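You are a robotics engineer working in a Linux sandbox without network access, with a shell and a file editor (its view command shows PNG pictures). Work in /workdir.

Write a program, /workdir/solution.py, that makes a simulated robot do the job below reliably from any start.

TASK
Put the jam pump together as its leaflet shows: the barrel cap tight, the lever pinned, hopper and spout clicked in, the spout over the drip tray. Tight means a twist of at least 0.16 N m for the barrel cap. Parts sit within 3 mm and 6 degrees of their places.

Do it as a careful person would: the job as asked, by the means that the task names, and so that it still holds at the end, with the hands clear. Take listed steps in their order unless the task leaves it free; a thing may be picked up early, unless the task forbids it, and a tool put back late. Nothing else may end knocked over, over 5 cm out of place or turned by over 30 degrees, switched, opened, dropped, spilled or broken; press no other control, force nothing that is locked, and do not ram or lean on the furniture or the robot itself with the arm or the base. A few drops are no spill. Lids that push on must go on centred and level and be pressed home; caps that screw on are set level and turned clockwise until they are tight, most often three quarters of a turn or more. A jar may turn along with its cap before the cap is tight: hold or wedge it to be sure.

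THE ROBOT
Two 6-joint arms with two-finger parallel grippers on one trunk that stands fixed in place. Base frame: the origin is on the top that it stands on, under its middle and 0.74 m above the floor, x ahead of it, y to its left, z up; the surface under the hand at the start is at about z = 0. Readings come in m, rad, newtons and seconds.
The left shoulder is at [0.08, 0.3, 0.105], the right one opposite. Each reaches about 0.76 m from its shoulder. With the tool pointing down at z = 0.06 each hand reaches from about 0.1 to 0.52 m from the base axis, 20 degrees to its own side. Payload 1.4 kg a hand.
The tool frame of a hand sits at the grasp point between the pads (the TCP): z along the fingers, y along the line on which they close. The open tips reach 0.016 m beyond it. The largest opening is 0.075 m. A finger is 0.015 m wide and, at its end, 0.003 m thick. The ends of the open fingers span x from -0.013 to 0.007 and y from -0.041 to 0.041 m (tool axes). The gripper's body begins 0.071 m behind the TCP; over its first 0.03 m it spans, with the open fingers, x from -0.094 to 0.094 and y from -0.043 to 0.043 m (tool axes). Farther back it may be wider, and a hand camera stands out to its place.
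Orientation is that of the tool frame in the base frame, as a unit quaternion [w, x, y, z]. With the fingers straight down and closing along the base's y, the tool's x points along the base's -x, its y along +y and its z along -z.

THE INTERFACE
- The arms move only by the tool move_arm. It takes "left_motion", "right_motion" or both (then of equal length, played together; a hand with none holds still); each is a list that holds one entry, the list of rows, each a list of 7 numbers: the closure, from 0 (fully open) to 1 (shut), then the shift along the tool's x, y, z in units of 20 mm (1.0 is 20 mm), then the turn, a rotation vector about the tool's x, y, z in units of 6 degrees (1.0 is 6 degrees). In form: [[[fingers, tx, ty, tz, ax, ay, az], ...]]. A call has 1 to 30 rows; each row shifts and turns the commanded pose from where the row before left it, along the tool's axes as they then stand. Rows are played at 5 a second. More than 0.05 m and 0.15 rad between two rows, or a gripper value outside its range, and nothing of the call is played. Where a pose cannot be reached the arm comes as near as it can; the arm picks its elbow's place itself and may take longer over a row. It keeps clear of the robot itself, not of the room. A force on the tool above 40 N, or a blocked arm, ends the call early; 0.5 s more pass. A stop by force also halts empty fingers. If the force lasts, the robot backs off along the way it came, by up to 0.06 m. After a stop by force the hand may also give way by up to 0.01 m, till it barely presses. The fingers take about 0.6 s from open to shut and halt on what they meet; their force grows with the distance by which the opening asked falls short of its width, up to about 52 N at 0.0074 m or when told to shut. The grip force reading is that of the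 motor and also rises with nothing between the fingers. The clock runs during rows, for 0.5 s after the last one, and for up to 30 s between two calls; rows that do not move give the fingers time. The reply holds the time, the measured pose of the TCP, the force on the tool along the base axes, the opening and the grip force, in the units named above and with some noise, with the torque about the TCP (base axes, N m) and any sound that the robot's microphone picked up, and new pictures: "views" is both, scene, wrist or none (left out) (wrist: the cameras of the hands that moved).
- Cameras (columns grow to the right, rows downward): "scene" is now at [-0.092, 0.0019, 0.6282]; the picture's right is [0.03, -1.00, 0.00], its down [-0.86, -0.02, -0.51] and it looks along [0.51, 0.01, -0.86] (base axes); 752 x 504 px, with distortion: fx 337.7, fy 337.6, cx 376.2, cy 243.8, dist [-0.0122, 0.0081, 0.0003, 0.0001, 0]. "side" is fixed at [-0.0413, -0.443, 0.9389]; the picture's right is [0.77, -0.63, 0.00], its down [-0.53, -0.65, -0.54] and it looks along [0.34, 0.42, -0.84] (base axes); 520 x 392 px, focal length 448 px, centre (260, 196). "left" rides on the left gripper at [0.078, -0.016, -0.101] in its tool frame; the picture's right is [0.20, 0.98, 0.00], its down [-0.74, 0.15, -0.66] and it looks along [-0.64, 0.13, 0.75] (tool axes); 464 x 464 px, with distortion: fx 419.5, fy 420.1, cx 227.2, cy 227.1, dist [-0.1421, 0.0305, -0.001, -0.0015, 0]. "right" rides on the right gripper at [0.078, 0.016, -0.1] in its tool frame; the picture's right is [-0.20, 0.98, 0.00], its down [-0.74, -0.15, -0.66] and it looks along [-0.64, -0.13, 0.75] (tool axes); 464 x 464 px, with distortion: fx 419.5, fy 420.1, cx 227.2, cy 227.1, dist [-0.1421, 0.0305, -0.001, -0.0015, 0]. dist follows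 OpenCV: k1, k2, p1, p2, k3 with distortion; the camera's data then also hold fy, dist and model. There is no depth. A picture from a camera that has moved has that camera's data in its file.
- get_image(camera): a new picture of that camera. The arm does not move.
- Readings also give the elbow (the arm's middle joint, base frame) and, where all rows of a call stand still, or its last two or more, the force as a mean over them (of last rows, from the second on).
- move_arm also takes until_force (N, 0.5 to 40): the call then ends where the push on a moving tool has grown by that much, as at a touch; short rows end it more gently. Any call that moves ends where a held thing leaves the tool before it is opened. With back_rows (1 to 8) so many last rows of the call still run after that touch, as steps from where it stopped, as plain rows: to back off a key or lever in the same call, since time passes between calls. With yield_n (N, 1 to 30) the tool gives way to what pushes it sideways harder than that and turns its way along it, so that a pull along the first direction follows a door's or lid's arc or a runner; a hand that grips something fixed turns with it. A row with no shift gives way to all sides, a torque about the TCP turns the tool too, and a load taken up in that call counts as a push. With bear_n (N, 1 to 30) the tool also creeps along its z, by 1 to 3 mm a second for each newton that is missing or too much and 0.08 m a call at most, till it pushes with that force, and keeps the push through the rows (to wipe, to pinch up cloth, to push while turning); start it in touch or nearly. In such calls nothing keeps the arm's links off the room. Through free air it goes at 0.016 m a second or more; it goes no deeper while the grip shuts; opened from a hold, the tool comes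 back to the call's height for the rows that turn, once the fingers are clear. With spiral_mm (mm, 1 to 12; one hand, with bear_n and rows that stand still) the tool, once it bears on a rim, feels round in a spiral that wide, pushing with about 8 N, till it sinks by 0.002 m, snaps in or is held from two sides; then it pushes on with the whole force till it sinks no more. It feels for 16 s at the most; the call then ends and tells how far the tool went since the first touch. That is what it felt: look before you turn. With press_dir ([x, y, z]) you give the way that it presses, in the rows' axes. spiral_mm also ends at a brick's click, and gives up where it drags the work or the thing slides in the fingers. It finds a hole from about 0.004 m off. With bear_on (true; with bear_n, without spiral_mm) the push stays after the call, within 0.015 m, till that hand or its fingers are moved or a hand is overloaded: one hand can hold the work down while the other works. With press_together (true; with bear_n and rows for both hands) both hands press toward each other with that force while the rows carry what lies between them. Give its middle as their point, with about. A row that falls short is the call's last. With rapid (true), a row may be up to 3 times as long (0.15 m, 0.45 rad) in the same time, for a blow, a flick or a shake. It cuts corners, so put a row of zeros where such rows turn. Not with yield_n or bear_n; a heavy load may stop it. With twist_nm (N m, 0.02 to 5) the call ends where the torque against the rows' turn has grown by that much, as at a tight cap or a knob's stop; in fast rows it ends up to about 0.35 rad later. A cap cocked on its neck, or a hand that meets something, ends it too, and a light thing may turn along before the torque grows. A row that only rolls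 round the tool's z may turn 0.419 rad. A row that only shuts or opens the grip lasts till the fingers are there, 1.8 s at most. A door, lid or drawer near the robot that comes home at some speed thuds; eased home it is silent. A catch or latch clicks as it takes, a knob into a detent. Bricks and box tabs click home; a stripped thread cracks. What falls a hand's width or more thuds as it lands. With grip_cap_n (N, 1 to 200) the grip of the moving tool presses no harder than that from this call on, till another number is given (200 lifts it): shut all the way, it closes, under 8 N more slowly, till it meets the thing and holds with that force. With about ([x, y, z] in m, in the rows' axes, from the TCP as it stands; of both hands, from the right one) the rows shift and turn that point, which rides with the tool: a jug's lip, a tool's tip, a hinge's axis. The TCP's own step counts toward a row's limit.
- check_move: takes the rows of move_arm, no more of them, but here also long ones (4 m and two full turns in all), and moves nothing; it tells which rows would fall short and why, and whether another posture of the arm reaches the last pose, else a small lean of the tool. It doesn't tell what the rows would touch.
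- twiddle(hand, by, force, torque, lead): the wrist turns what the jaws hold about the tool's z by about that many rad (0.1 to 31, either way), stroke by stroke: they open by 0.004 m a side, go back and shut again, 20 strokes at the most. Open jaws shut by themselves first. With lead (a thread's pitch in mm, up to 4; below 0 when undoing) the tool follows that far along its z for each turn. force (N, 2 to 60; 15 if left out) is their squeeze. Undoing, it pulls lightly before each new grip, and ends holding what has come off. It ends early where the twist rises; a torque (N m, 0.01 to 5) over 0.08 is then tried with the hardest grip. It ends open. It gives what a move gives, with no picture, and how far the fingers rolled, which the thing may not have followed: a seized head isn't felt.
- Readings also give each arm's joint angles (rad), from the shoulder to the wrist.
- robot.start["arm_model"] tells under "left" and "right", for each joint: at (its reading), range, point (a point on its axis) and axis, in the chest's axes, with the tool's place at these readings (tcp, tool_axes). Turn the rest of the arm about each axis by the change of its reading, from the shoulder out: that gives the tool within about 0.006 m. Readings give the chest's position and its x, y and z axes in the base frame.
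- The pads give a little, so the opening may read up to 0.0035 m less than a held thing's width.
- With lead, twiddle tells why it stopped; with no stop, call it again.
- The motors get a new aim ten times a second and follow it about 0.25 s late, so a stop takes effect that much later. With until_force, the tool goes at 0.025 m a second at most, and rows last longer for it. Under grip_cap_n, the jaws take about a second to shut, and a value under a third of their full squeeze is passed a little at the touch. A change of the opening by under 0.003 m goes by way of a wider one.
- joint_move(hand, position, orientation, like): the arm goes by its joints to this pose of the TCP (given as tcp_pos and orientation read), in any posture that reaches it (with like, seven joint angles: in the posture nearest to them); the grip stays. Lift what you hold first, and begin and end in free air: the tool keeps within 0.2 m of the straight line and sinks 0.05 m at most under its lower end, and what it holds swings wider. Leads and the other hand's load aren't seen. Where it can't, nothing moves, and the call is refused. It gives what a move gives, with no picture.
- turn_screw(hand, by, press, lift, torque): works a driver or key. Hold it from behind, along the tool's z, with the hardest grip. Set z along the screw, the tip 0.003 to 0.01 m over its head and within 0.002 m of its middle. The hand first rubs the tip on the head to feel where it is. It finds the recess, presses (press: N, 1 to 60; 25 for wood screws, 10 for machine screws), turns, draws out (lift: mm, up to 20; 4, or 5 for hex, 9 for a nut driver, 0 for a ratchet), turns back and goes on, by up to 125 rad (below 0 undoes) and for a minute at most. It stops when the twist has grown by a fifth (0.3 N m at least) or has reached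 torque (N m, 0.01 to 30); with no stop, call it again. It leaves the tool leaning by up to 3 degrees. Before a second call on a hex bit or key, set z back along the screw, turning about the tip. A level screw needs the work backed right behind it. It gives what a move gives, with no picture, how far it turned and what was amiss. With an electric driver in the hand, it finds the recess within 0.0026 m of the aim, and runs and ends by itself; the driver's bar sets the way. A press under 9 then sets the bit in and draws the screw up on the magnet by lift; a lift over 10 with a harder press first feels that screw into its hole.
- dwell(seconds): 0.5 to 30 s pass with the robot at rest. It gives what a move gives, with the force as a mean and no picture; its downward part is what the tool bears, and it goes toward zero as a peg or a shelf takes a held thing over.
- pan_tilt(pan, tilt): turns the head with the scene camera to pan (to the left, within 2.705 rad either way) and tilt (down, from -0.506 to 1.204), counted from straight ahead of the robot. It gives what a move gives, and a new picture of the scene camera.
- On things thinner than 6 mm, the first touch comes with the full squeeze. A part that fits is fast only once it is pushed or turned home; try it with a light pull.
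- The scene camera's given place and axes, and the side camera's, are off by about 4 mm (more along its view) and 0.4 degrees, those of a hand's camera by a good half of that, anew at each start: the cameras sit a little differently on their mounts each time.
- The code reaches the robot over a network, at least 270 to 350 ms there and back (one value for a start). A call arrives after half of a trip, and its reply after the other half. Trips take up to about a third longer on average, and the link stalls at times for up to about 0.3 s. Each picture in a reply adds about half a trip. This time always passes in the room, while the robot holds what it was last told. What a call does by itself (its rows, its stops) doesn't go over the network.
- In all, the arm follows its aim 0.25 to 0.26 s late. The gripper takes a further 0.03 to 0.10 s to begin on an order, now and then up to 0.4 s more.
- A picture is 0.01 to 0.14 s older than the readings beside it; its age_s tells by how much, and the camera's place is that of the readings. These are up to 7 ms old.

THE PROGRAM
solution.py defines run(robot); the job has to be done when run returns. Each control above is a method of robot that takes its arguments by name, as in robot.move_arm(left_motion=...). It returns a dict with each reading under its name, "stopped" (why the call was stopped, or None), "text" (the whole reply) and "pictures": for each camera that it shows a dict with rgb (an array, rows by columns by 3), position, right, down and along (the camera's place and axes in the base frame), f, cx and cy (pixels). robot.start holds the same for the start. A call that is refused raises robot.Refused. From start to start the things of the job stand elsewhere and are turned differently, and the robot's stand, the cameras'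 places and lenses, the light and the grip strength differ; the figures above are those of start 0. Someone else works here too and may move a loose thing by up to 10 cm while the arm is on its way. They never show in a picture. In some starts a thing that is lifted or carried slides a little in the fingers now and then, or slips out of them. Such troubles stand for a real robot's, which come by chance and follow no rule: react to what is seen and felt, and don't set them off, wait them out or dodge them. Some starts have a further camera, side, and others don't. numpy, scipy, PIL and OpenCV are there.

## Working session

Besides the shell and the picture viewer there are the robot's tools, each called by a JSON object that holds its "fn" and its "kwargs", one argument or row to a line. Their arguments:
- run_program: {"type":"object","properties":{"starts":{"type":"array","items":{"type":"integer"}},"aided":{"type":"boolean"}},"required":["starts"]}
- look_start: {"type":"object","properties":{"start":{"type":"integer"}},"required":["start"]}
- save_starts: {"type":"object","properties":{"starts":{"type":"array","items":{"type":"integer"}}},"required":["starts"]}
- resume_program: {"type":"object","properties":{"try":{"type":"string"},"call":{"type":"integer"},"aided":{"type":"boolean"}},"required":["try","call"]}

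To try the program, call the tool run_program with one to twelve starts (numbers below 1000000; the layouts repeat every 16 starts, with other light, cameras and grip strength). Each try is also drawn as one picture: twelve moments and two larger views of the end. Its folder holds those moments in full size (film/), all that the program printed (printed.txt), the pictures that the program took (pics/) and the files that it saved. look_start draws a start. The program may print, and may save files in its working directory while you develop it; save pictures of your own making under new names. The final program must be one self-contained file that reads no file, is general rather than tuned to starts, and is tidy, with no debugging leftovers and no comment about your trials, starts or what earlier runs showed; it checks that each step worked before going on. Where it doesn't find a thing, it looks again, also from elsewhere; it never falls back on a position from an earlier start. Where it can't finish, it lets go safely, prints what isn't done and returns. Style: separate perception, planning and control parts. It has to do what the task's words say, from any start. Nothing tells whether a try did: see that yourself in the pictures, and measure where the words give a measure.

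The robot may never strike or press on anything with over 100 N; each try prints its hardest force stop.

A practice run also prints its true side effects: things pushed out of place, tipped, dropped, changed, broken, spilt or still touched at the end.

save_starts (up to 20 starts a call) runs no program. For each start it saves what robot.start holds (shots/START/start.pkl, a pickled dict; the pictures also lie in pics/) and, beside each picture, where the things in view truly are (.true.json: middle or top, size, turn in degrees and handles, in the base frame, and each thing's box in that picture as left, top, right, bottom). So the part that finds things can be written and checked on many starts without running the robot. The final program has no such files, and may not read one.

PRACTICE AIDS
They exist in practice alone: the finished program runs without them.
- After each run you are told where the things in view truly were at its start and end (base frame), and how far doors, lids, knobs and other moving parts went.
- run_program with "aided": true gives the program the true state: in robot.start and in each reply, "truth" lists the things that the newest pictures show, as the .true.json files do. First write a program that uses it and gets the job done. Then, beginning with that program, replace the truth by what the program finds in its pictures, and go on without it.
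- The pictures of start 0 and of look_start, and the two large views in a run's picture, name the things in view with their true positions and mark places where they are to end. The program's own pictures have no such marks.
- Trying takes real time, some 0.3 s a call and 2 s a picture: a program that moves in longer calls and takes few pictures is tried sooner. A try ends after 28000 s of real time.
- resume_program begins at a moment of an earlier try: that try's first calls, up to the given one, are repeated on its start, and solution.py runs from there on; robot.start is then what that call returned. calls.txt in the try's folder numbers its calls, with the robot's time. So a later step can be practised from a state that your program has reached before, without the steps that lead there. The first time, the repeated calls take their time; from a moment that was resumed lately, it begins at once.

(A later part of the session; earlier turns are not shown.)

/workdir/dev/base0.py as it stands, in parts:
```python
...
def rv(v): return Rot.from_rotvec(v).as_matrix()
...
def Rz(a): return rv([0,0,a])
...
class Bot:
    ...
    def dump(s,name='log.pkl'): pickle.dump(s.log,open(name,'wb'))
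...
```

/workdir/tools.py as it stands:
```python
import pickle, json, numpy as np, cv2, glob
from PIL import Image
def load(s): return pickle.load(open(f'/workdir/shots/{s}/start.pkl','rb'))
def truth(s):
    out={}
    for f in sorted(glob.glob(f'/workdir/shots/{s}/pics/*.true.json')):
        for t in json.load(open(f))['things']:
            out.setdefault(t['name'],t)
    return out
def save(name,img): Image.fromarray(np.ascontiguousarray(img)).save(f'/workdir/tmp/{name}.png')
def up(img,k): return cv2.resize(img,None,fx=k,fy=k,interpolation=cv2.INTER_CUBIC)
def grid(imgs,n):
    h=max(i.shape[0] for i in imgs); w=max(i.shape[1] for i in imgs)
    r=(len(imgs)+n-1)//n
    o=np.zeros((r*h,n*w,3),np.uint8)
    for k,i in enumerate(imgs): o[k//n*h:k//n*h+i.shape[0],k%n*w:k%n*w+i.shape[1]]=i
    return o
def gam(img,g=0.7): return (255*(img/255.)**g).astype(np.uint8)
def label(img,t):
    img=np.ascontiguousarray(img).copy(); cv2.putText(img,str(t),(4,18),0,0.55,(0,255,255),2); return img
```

View /workdir/tmp/s0.png

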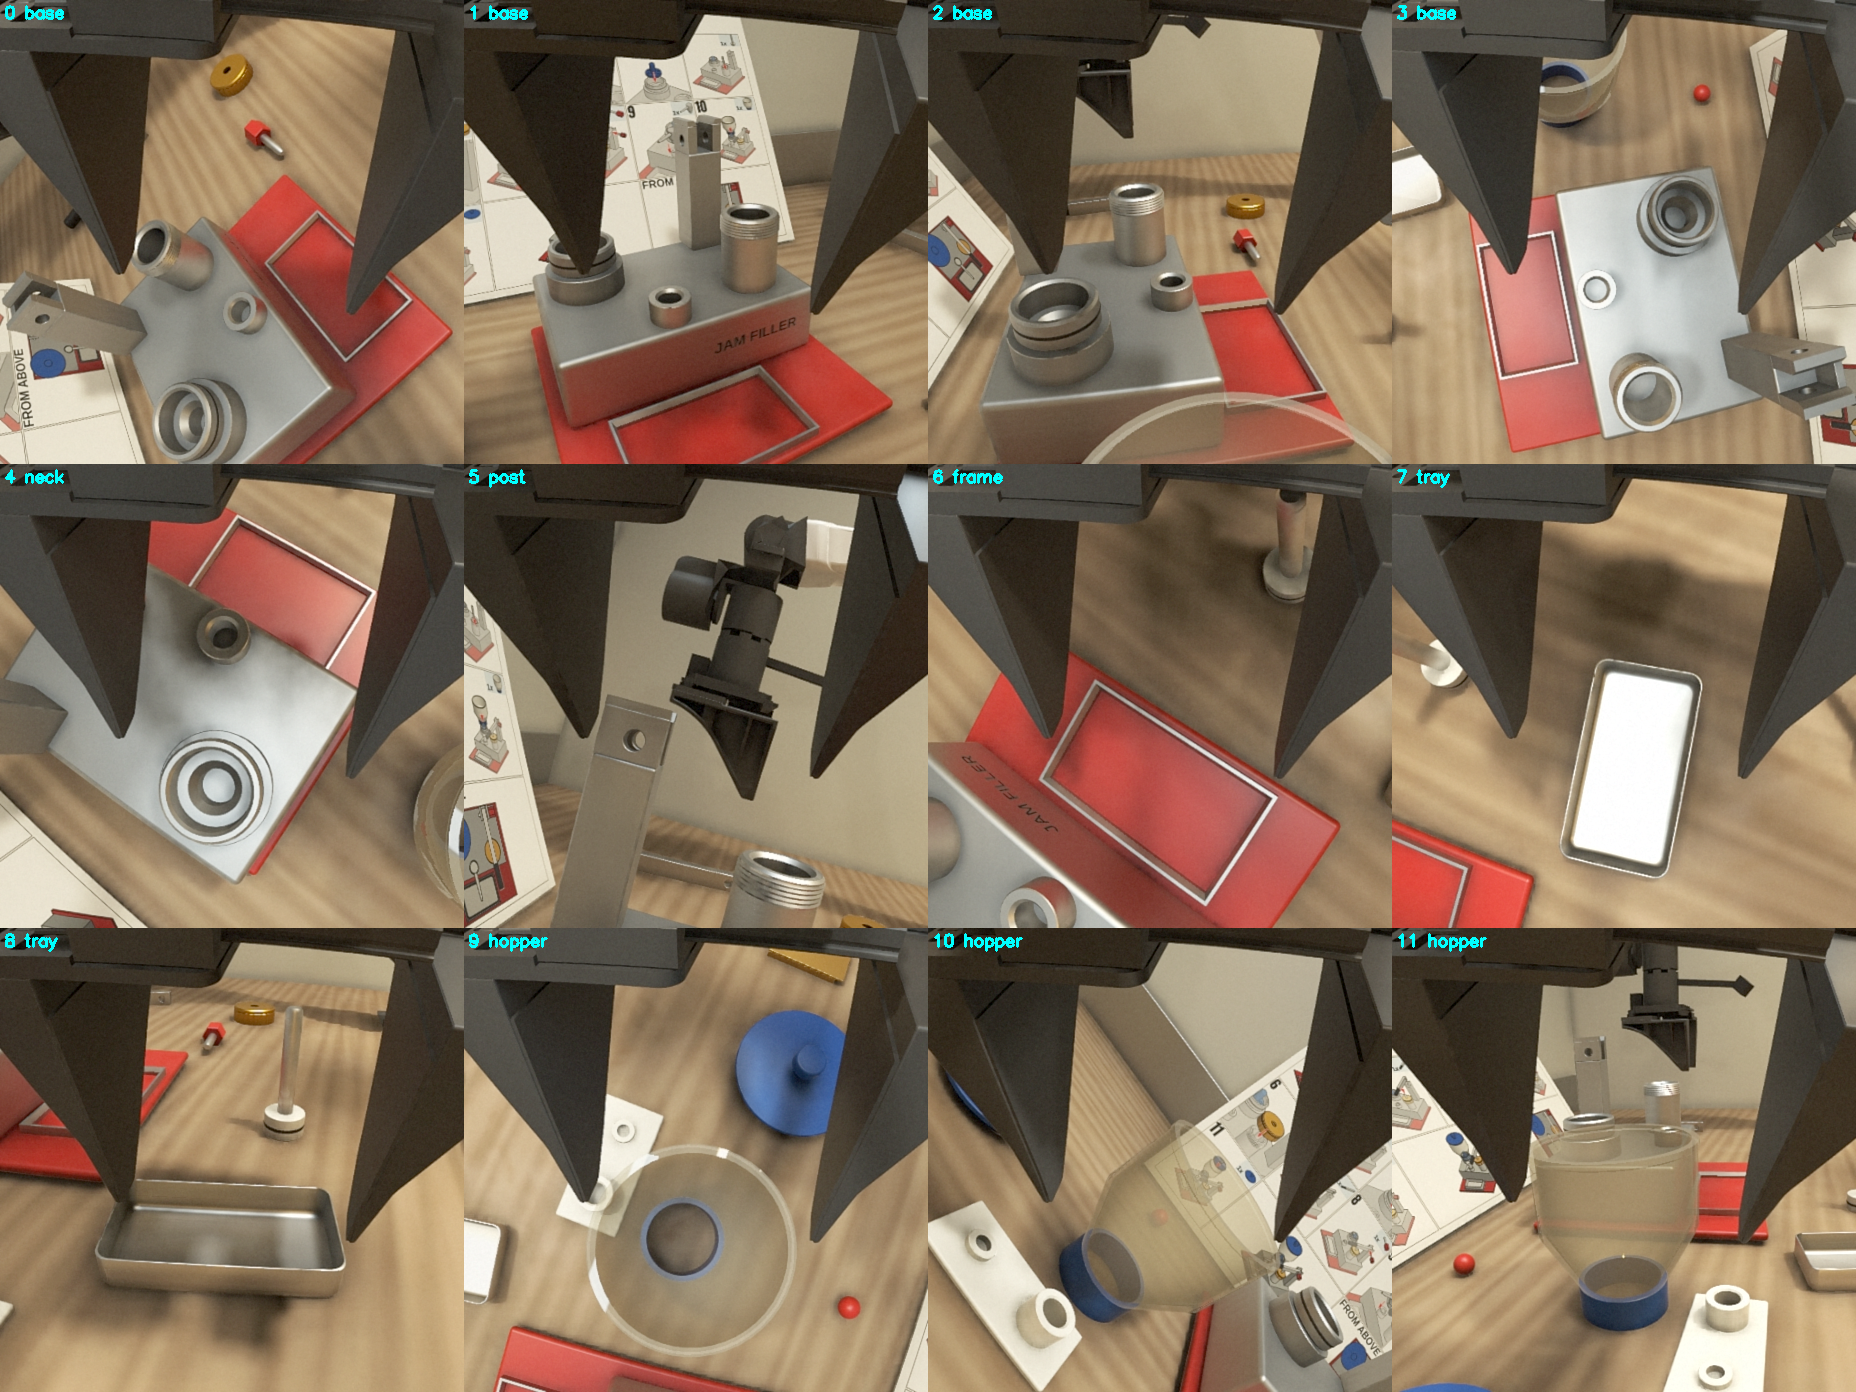

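View /workdir/tmp/s1.png

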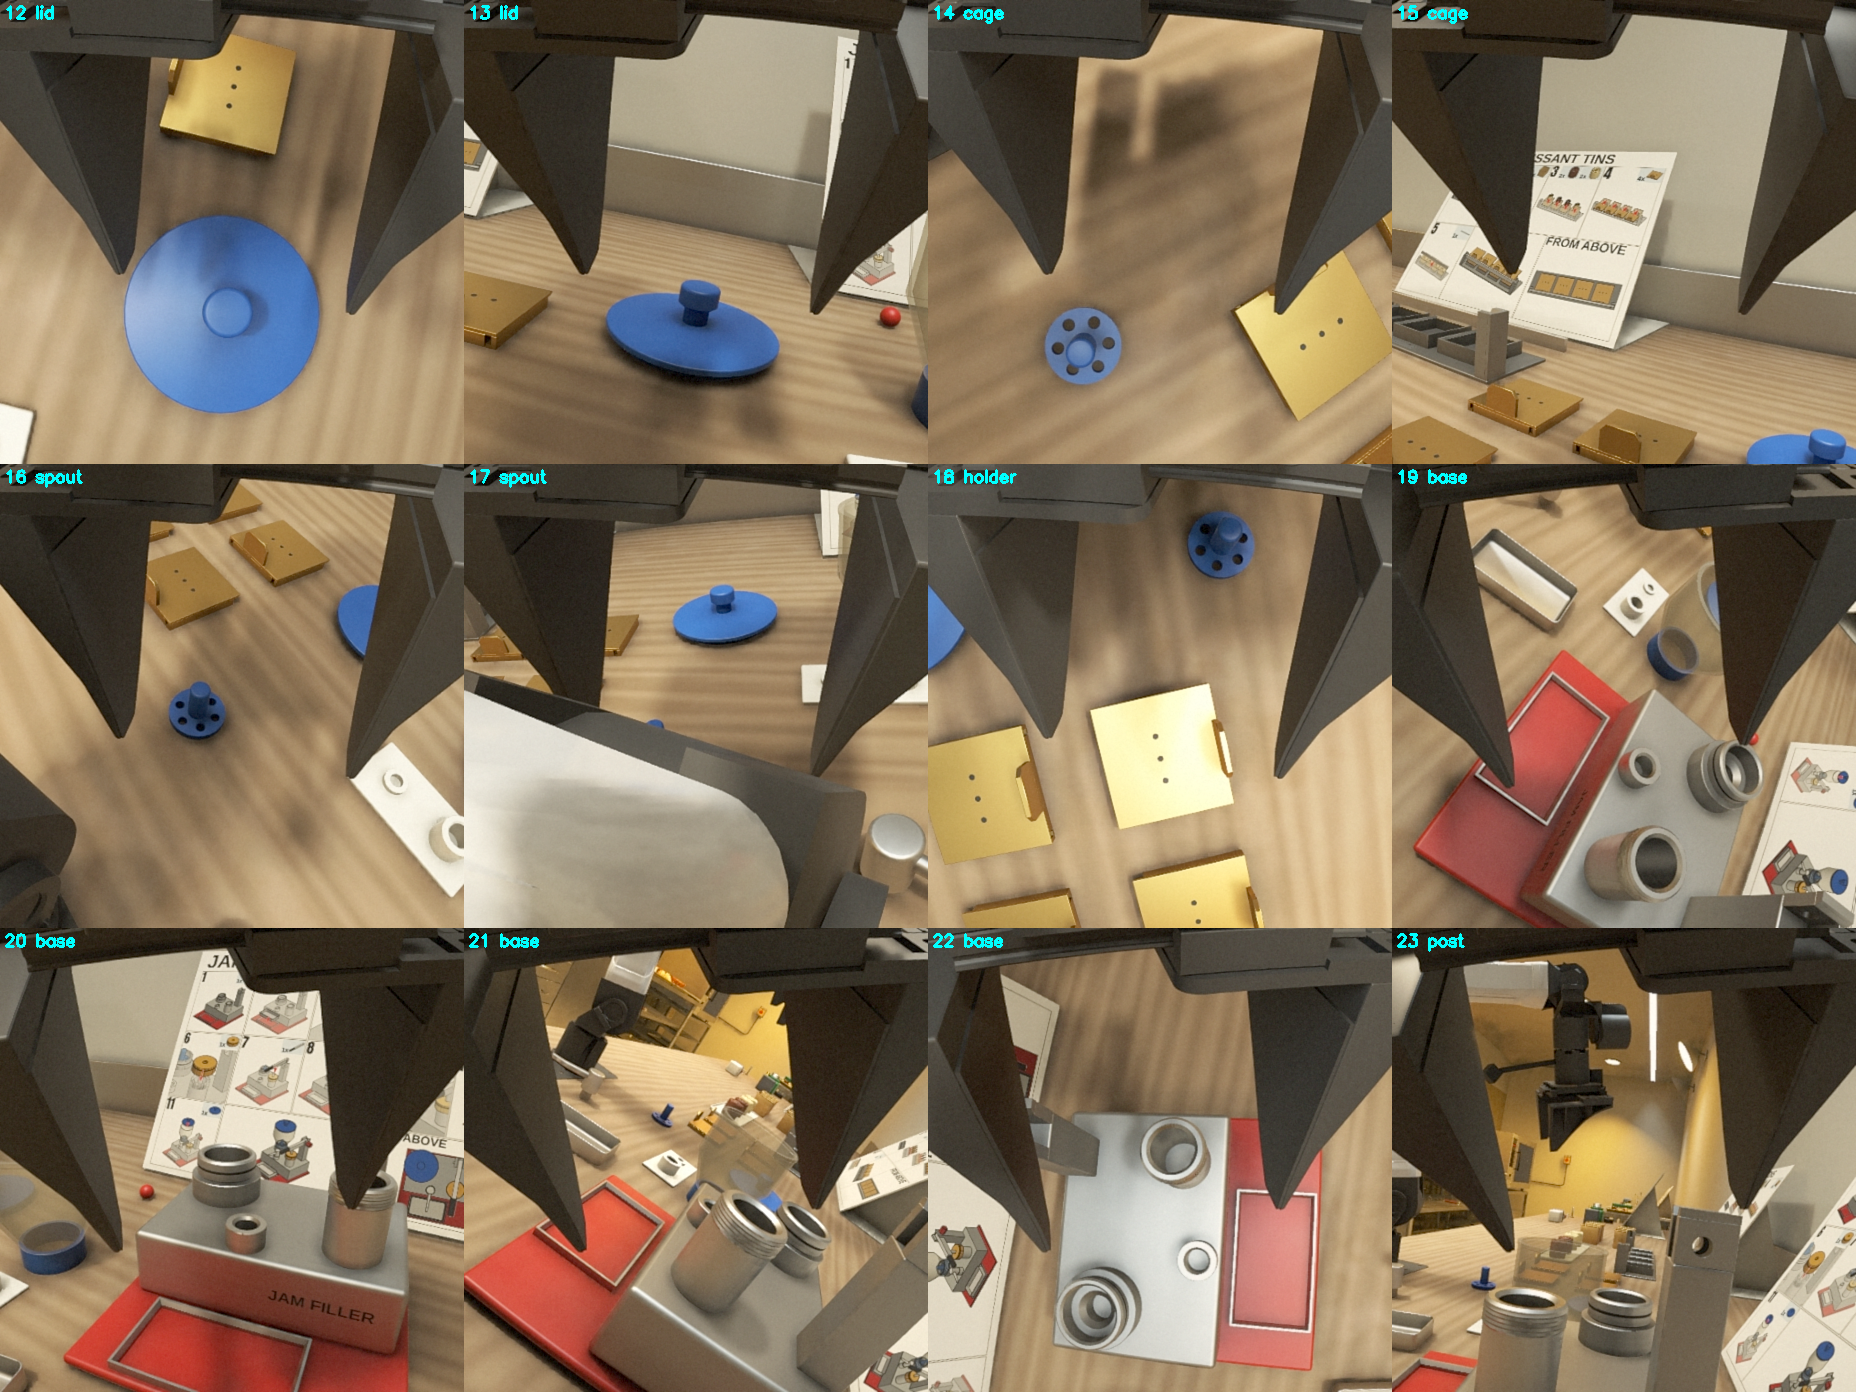

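View /workdir/tmp/s2.png

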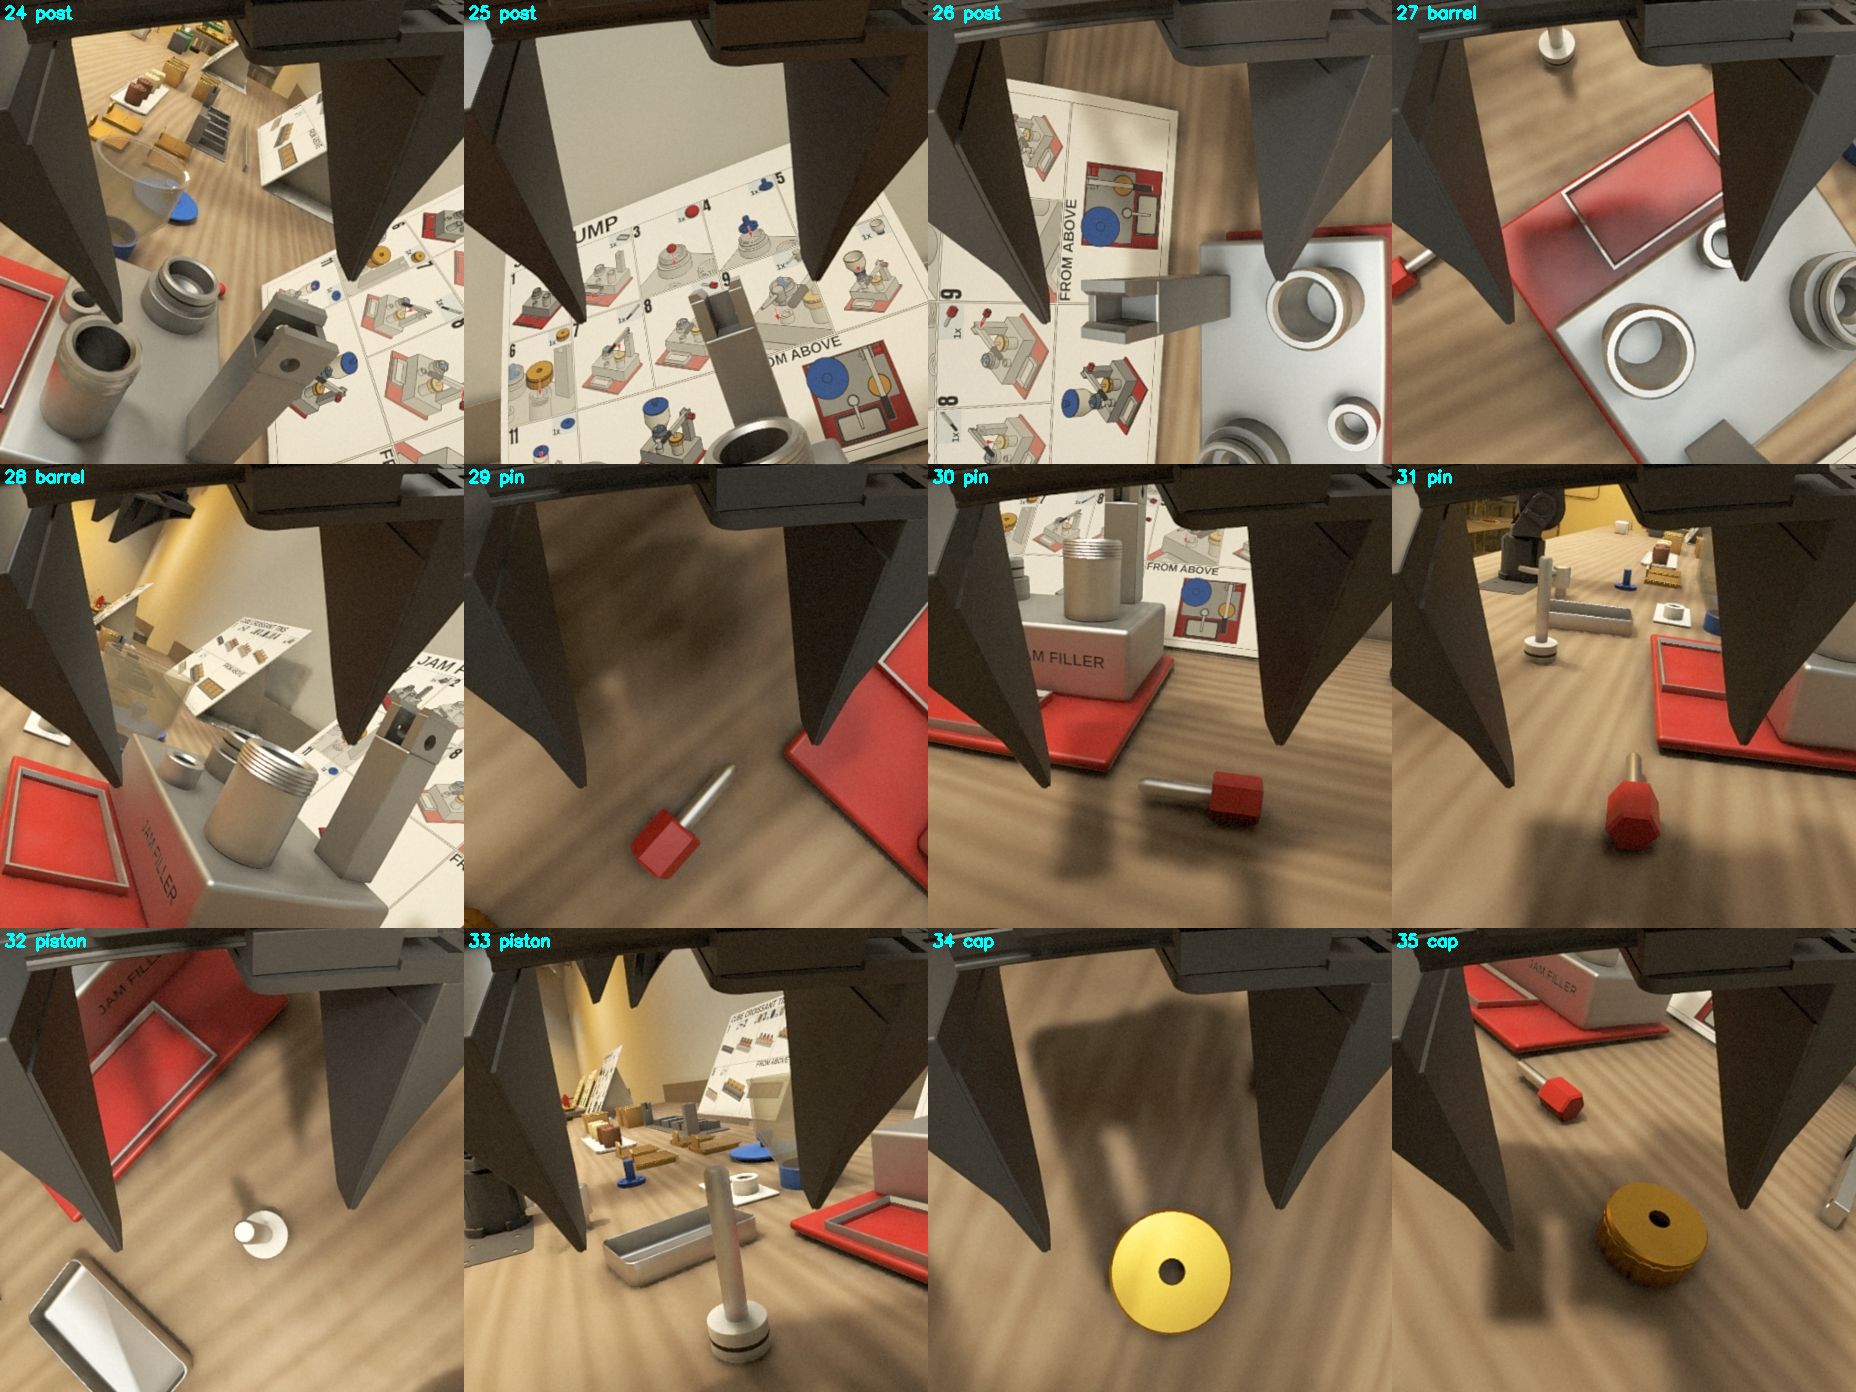

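View /workdir/tmp/s3.png

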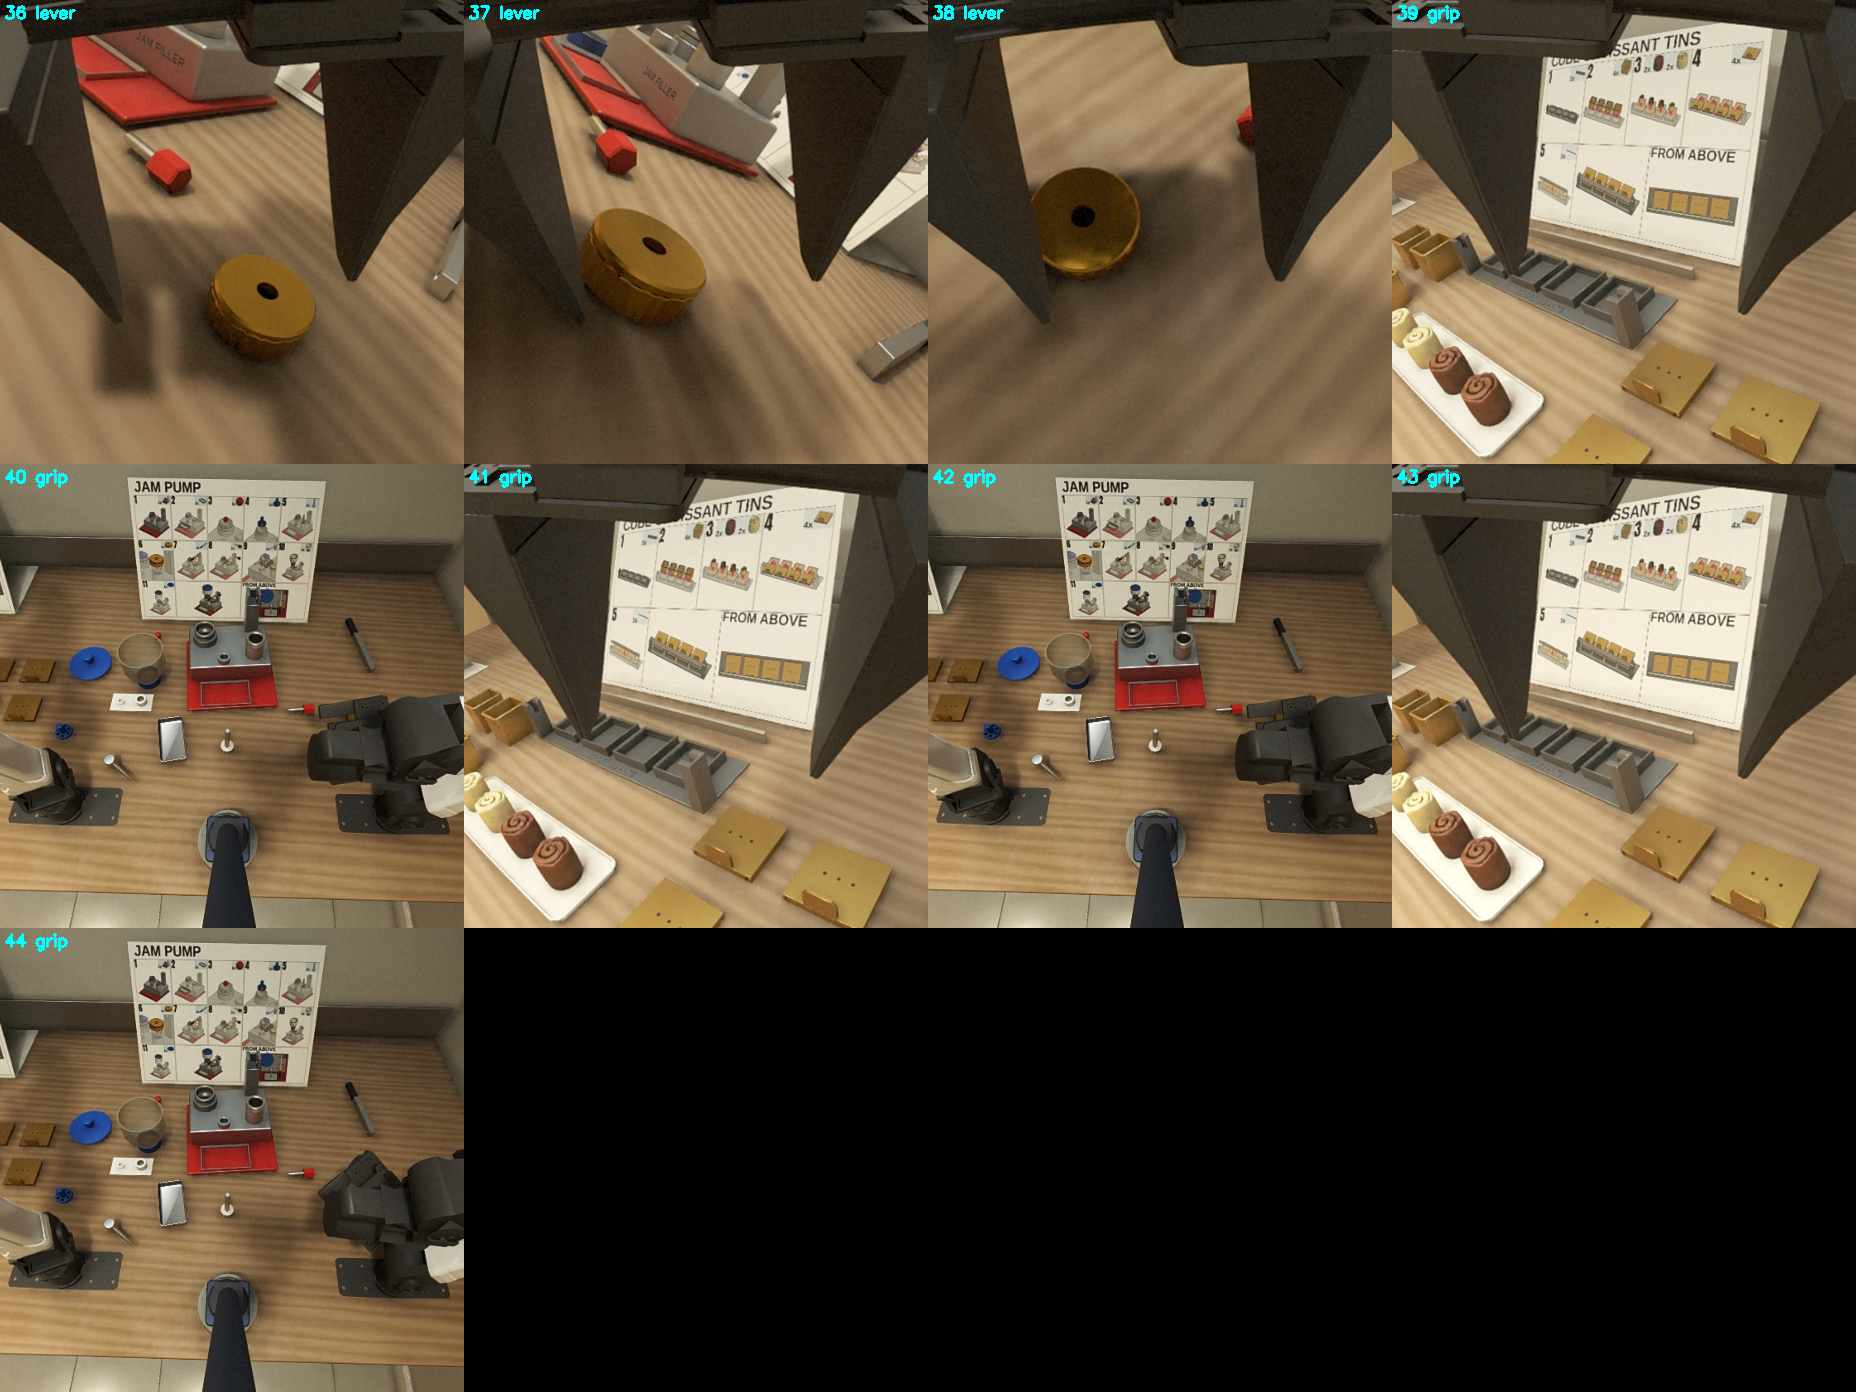

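```bash
cd /workdir
python3 -c "
from tools import *
import re
S=pickle.load(open('runs/005_start0/shots.pkl','rb'))
for i,(n,h,r) in enumerate(S):
    for l in r['text'].split('\n'):
        if not re.match(r'(t:|left_|right_|chest|head pan)',l) and 'joints allow' not in l: print(i,l[:330])
print(S[3][2].keys())
"
```

```text
14 left hand out of reach, approached as far as the arm can: row 1 (row 1: the arm would meet the robot's body; short by 0.01 m and 0.035 rad)
15 left hand out of reach, approached as far as the arm can: row 28 (row 28: the arm would meet the robot's body; short by 0.032 m and 0.14 rad)
17 left hand out of reach, approached as far as the arm can: row 8 (row 8: the arm would meet the robot's body; short by 0.003 m and 0.122 rad)
35 right hand out of reach, approached as far as the arm can: row 14 (row 14: the arm would meet the robot's body; short by 0.002 m and 0.087 rad)
36 right hand out of reach, approached as far as the arm can: row 1 (row 1: the arm would meet the robot's body; short by 0.007 m and 0.07 rad)
37 stops so far: 1, the hardest at 40 N
37 stopped in row 6 (right hand): the force on the tool passed its limit at 40 N (the readings are from after the stop); the commanded pose is now the measured one
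38 right hand out of reach, approached as far as the arm can: row 16 (row 16: joint 6 at its end (1 is at the shoulder); short by 0.004 m and 0.087 rad)
38 stops so far: 1, the hardest at 40 N
39 taken
40 taken
41 taken
42 taken
43 taken
44 taken
dict_keys(['stopped', 'text', 't', 'left_tcp_pos', 'left_orientation', 'left_contact_force', 'left_ft_torque', 'left_width', 'left_grasp_force', 'left_joint angles', 'left_elbow', 'right_tcp_pos', 'right_orientation', 'right_contact_force', 'right_ft_torque', 'right_width', 'right_grasp_force', 'right_joint angles', 'right_elbow', "left joints allow a turn about the tool's z of", 'chest position', 'chest axes', 'head pan, tilt', 'truth', 'pictures'])
```

```bash
cd /workdir
cat > dev/ba0.py <<'E'
import sys; sys.path.insert(0,'/workdir')
from tools import *
from dev.base0 import *
from scipy.optimize import least_squares
S=pickle.load(open('runs/005_start0/shots.pkl','rb'))
O={3:dict(bFL=(1557,194),bRL=(1716,168),bFR=(1603,438),neck=(1683,207),sock=(1597,289),bar=(1649,396),fFL=(1476,241),fRL=(1555,230),fRR=(1580,365),fFR=(1503,379),pFR=(1512,451),hL=(1797,351)),
22:dict(bFR=(1228,1117),bFL=(1214,1366),bRL=(1054,1346),bRR=(1074,1113),bar=(1172,1152),sock=(1196,1259),neck=(1090,1314),fRR=(1237,1189),fFR=(1314,1192),fFL=(1311,1333),fRL=(1229,1324),pFL=(1311,1368)),
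1:dict(bFL=(560,343),bFR=(809,284),bRL=(534,277),sock=(669,295),bar=(751,212),pFR=(891,403),fRL=(609,420),fRR=(759,367),fFR=(818,427),hL=(683,138)),
0:dict(pFR=(285,176),pFL=(451,331),fFR=(318,212),fFL=(411,299),fRL=(345,359),fRR=(266,263),bar=(152,243),sock=(240,311),neck=(183,425),bFR=(203,217),bFL=(340,393),hL=(43,319)),
20:dict(bFL=(137,1240),bFR=(405,1291),neck=(226,1156),sock=(245,1221),bar=(361,1185),pFL=(65,1358),fRL=(157,1297),fRR=(311,1334),fFL=(108,1362)),
19:dict(pFL=(1563,650),pFR=(1414,850),fFL=(1553,671),fRL=(1610,716),fRR=(1548,825),fFR=(1476,773),bFL=(1654,690),bFR=(1545,897),sock=(1643,766),bar=(1655,866),neck=(1738,768)),
2:dict(bar=(1136,192),sock=(1171,281),neck=(1056,298),bFL=(1222,388),bRL=(983,404),pFR=(1252,272),fFL=(1325,393)),
28:dict(hR=(429,742),bar=(286,757),sock=(187,757),bFR=(210,880),fFL=(23,766),fRL=(108,792),fRR=(129,889),fFR=(4,866),pFL=(14,757)),
24:dict(bar=(103,346),neck=(190,276),hR=(289,366),sock=(83,296),fRL=(52,297)),
}
names=sorted({k for o in O.values() for k in o})
def proj(pic,R,c,P):
    X=(P-c)@R; x,y=X[...,0]/X[...,2],X[...,1]/X[...,2]; k1,k2,p1,p2,k3=pic['dist']; r2=x*x+y*y; g=1+k1*r2+k2*r2*r2
    return np.stack([pic['f']*(x*g+2*p1*x*y+p2*(r2+2*x*x))+pic['cx'],pic['fy']*(y*g+p1*(r2+2*y*y)+2*p2*x*y)+pic['cy']],-1)
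B=Rz(5*D);t=np.array([.371,.003,0]);ids=list(O)
def cam(i):
    p=S[i][2]['pictures'][S[i][1]]; return p,B.T@np.array([p['right'],p['down'],p['along']]).T,B.T@(p['position']-t)
def res(x):
    P=dict(zip(names,x[:3*len(names)].reshape(-1,3))); C=x[3*len(names):].reshape(-1,6); r=[]
    for i,d in zip(ids,C):
        p,R,c=cam(i)
        for k,uv in O[i].items(): r+=list(proj(p,rv(d[3:])@R,c+d[:3],P[k])-(463-np.array(uv)%464))
        r+=list(d*[100,100,100,10,10,10])
    r+=list((P['pFL']-[-.098,.098,.008])*[3e3,3e3,300])+list((P['pFR']-[-.098,-.098,.008])*[3e3,3e3,300])
    r+=[(P[a][2]-P[b][2])*3e3 for a,b in(('pFL','pFR'),('bFL','bRL'),('bFR','bRR'),('bFL','bFR'),('fFL','fRL'),('fFR','fRR'))]
    return np.array(r)
s=least_squares(res,np.r_[np.tile([0,0,.05],len(names)),np.zeros(6*len(ids))],x_scale=.01,loss='soft_l1')
print(np.sqrt(np.mean(s.fun**2)))
for n,p in zip(names,s.x[:3*len(names)].reshape(-1,3)): print(n,(p*1000).round(1))
for i,d in zip(ids,s.x[3*len(names):].reshape(-1,6)): print(i,S[i][1],(d[:3]*1000).round(1),(d[3:]/D).round(1))
pickle.dump({i:(rv(d[3:])@cam(i)[1],cam(i)[2]+d[:3]) for i,d in zip(ids,s.x[3*len(names):].reshape(-1,6))},open('tmp/ba0.pkl','wb'))
E
python3 dev/ba0.py
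python3 -c "
from tools import *
S=pickle.load(open('runs/005_start0/shots.pkl','rb'))
I=lambda i:gam(S[i][2]['pictures'][S[i][1]]['rgb'][::-1,::-1],.75)
def crop(i,x,y,r=75,k=3): return label(up(I(i)[max(y-r,0):y+r,max(x-r,0):x+r],k),i)
save('a',grid([crop(4,216,322),crop(2,130,325),crop(5,170,290),crop(26,205,305),crop(25,255,315),crop(28,400,290),crop(24,285,350),crop(27,255,350),crop(23,170,385),crop(3,389,370),crop(30,275,335),crop(35,262,305)],4))"
```

```text
2.0473908883727057
bFL [-23.3  87.6  55.6]
bFR [-22.7 -86.9  56. ]
bRL [93.5 86.5 55.5]
bRR [ 94.  -86.5  56. ]
bar [  8.1 -53.2 107.5]
fFL [-94.3  67.3  16.1]
fFR [-93.1 -39.2  12.8]
fRL [-32.1  67.1  15.9]
fRR [-31.9 -38.8  12.8]
hL [ 82.2 -38.5 148.9]
hR [ 84.3 -64.9 143.8]
neck [55.5 53.1 91.7]
pFL [-98.   98.    6.8]
pFR [-98.  -98.    6.5]
sock [-8.4 14.2 73.3]
3 left [  6.3 -10.5   1.4] [1.9 0.5 2. ]
22 right [-7.2  4.   3.4] [-0.6 -3.6  1. ]
1 left [-7.2 -0.6 -1.8] [-1.2 -1.1  1. ]
0 left [-4.5 -2.8  8.5] [-0.1 -0.9  1.3]
20 right [-11.3   2.2  -2.8] [ 2.  -3.7  1.8]
19 right [-7.5 11.9 11.2] [-0.2 -1.8  1.3]
2 left [-2.1 -0.   6.8] [2.  0.3 1.7]
28 right [4.  0.6 3.1] [ 1.1 -3.1  2.5]
24 right [2.6 2.6 0.1] [ 1.5 -3.7  2.4]
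```

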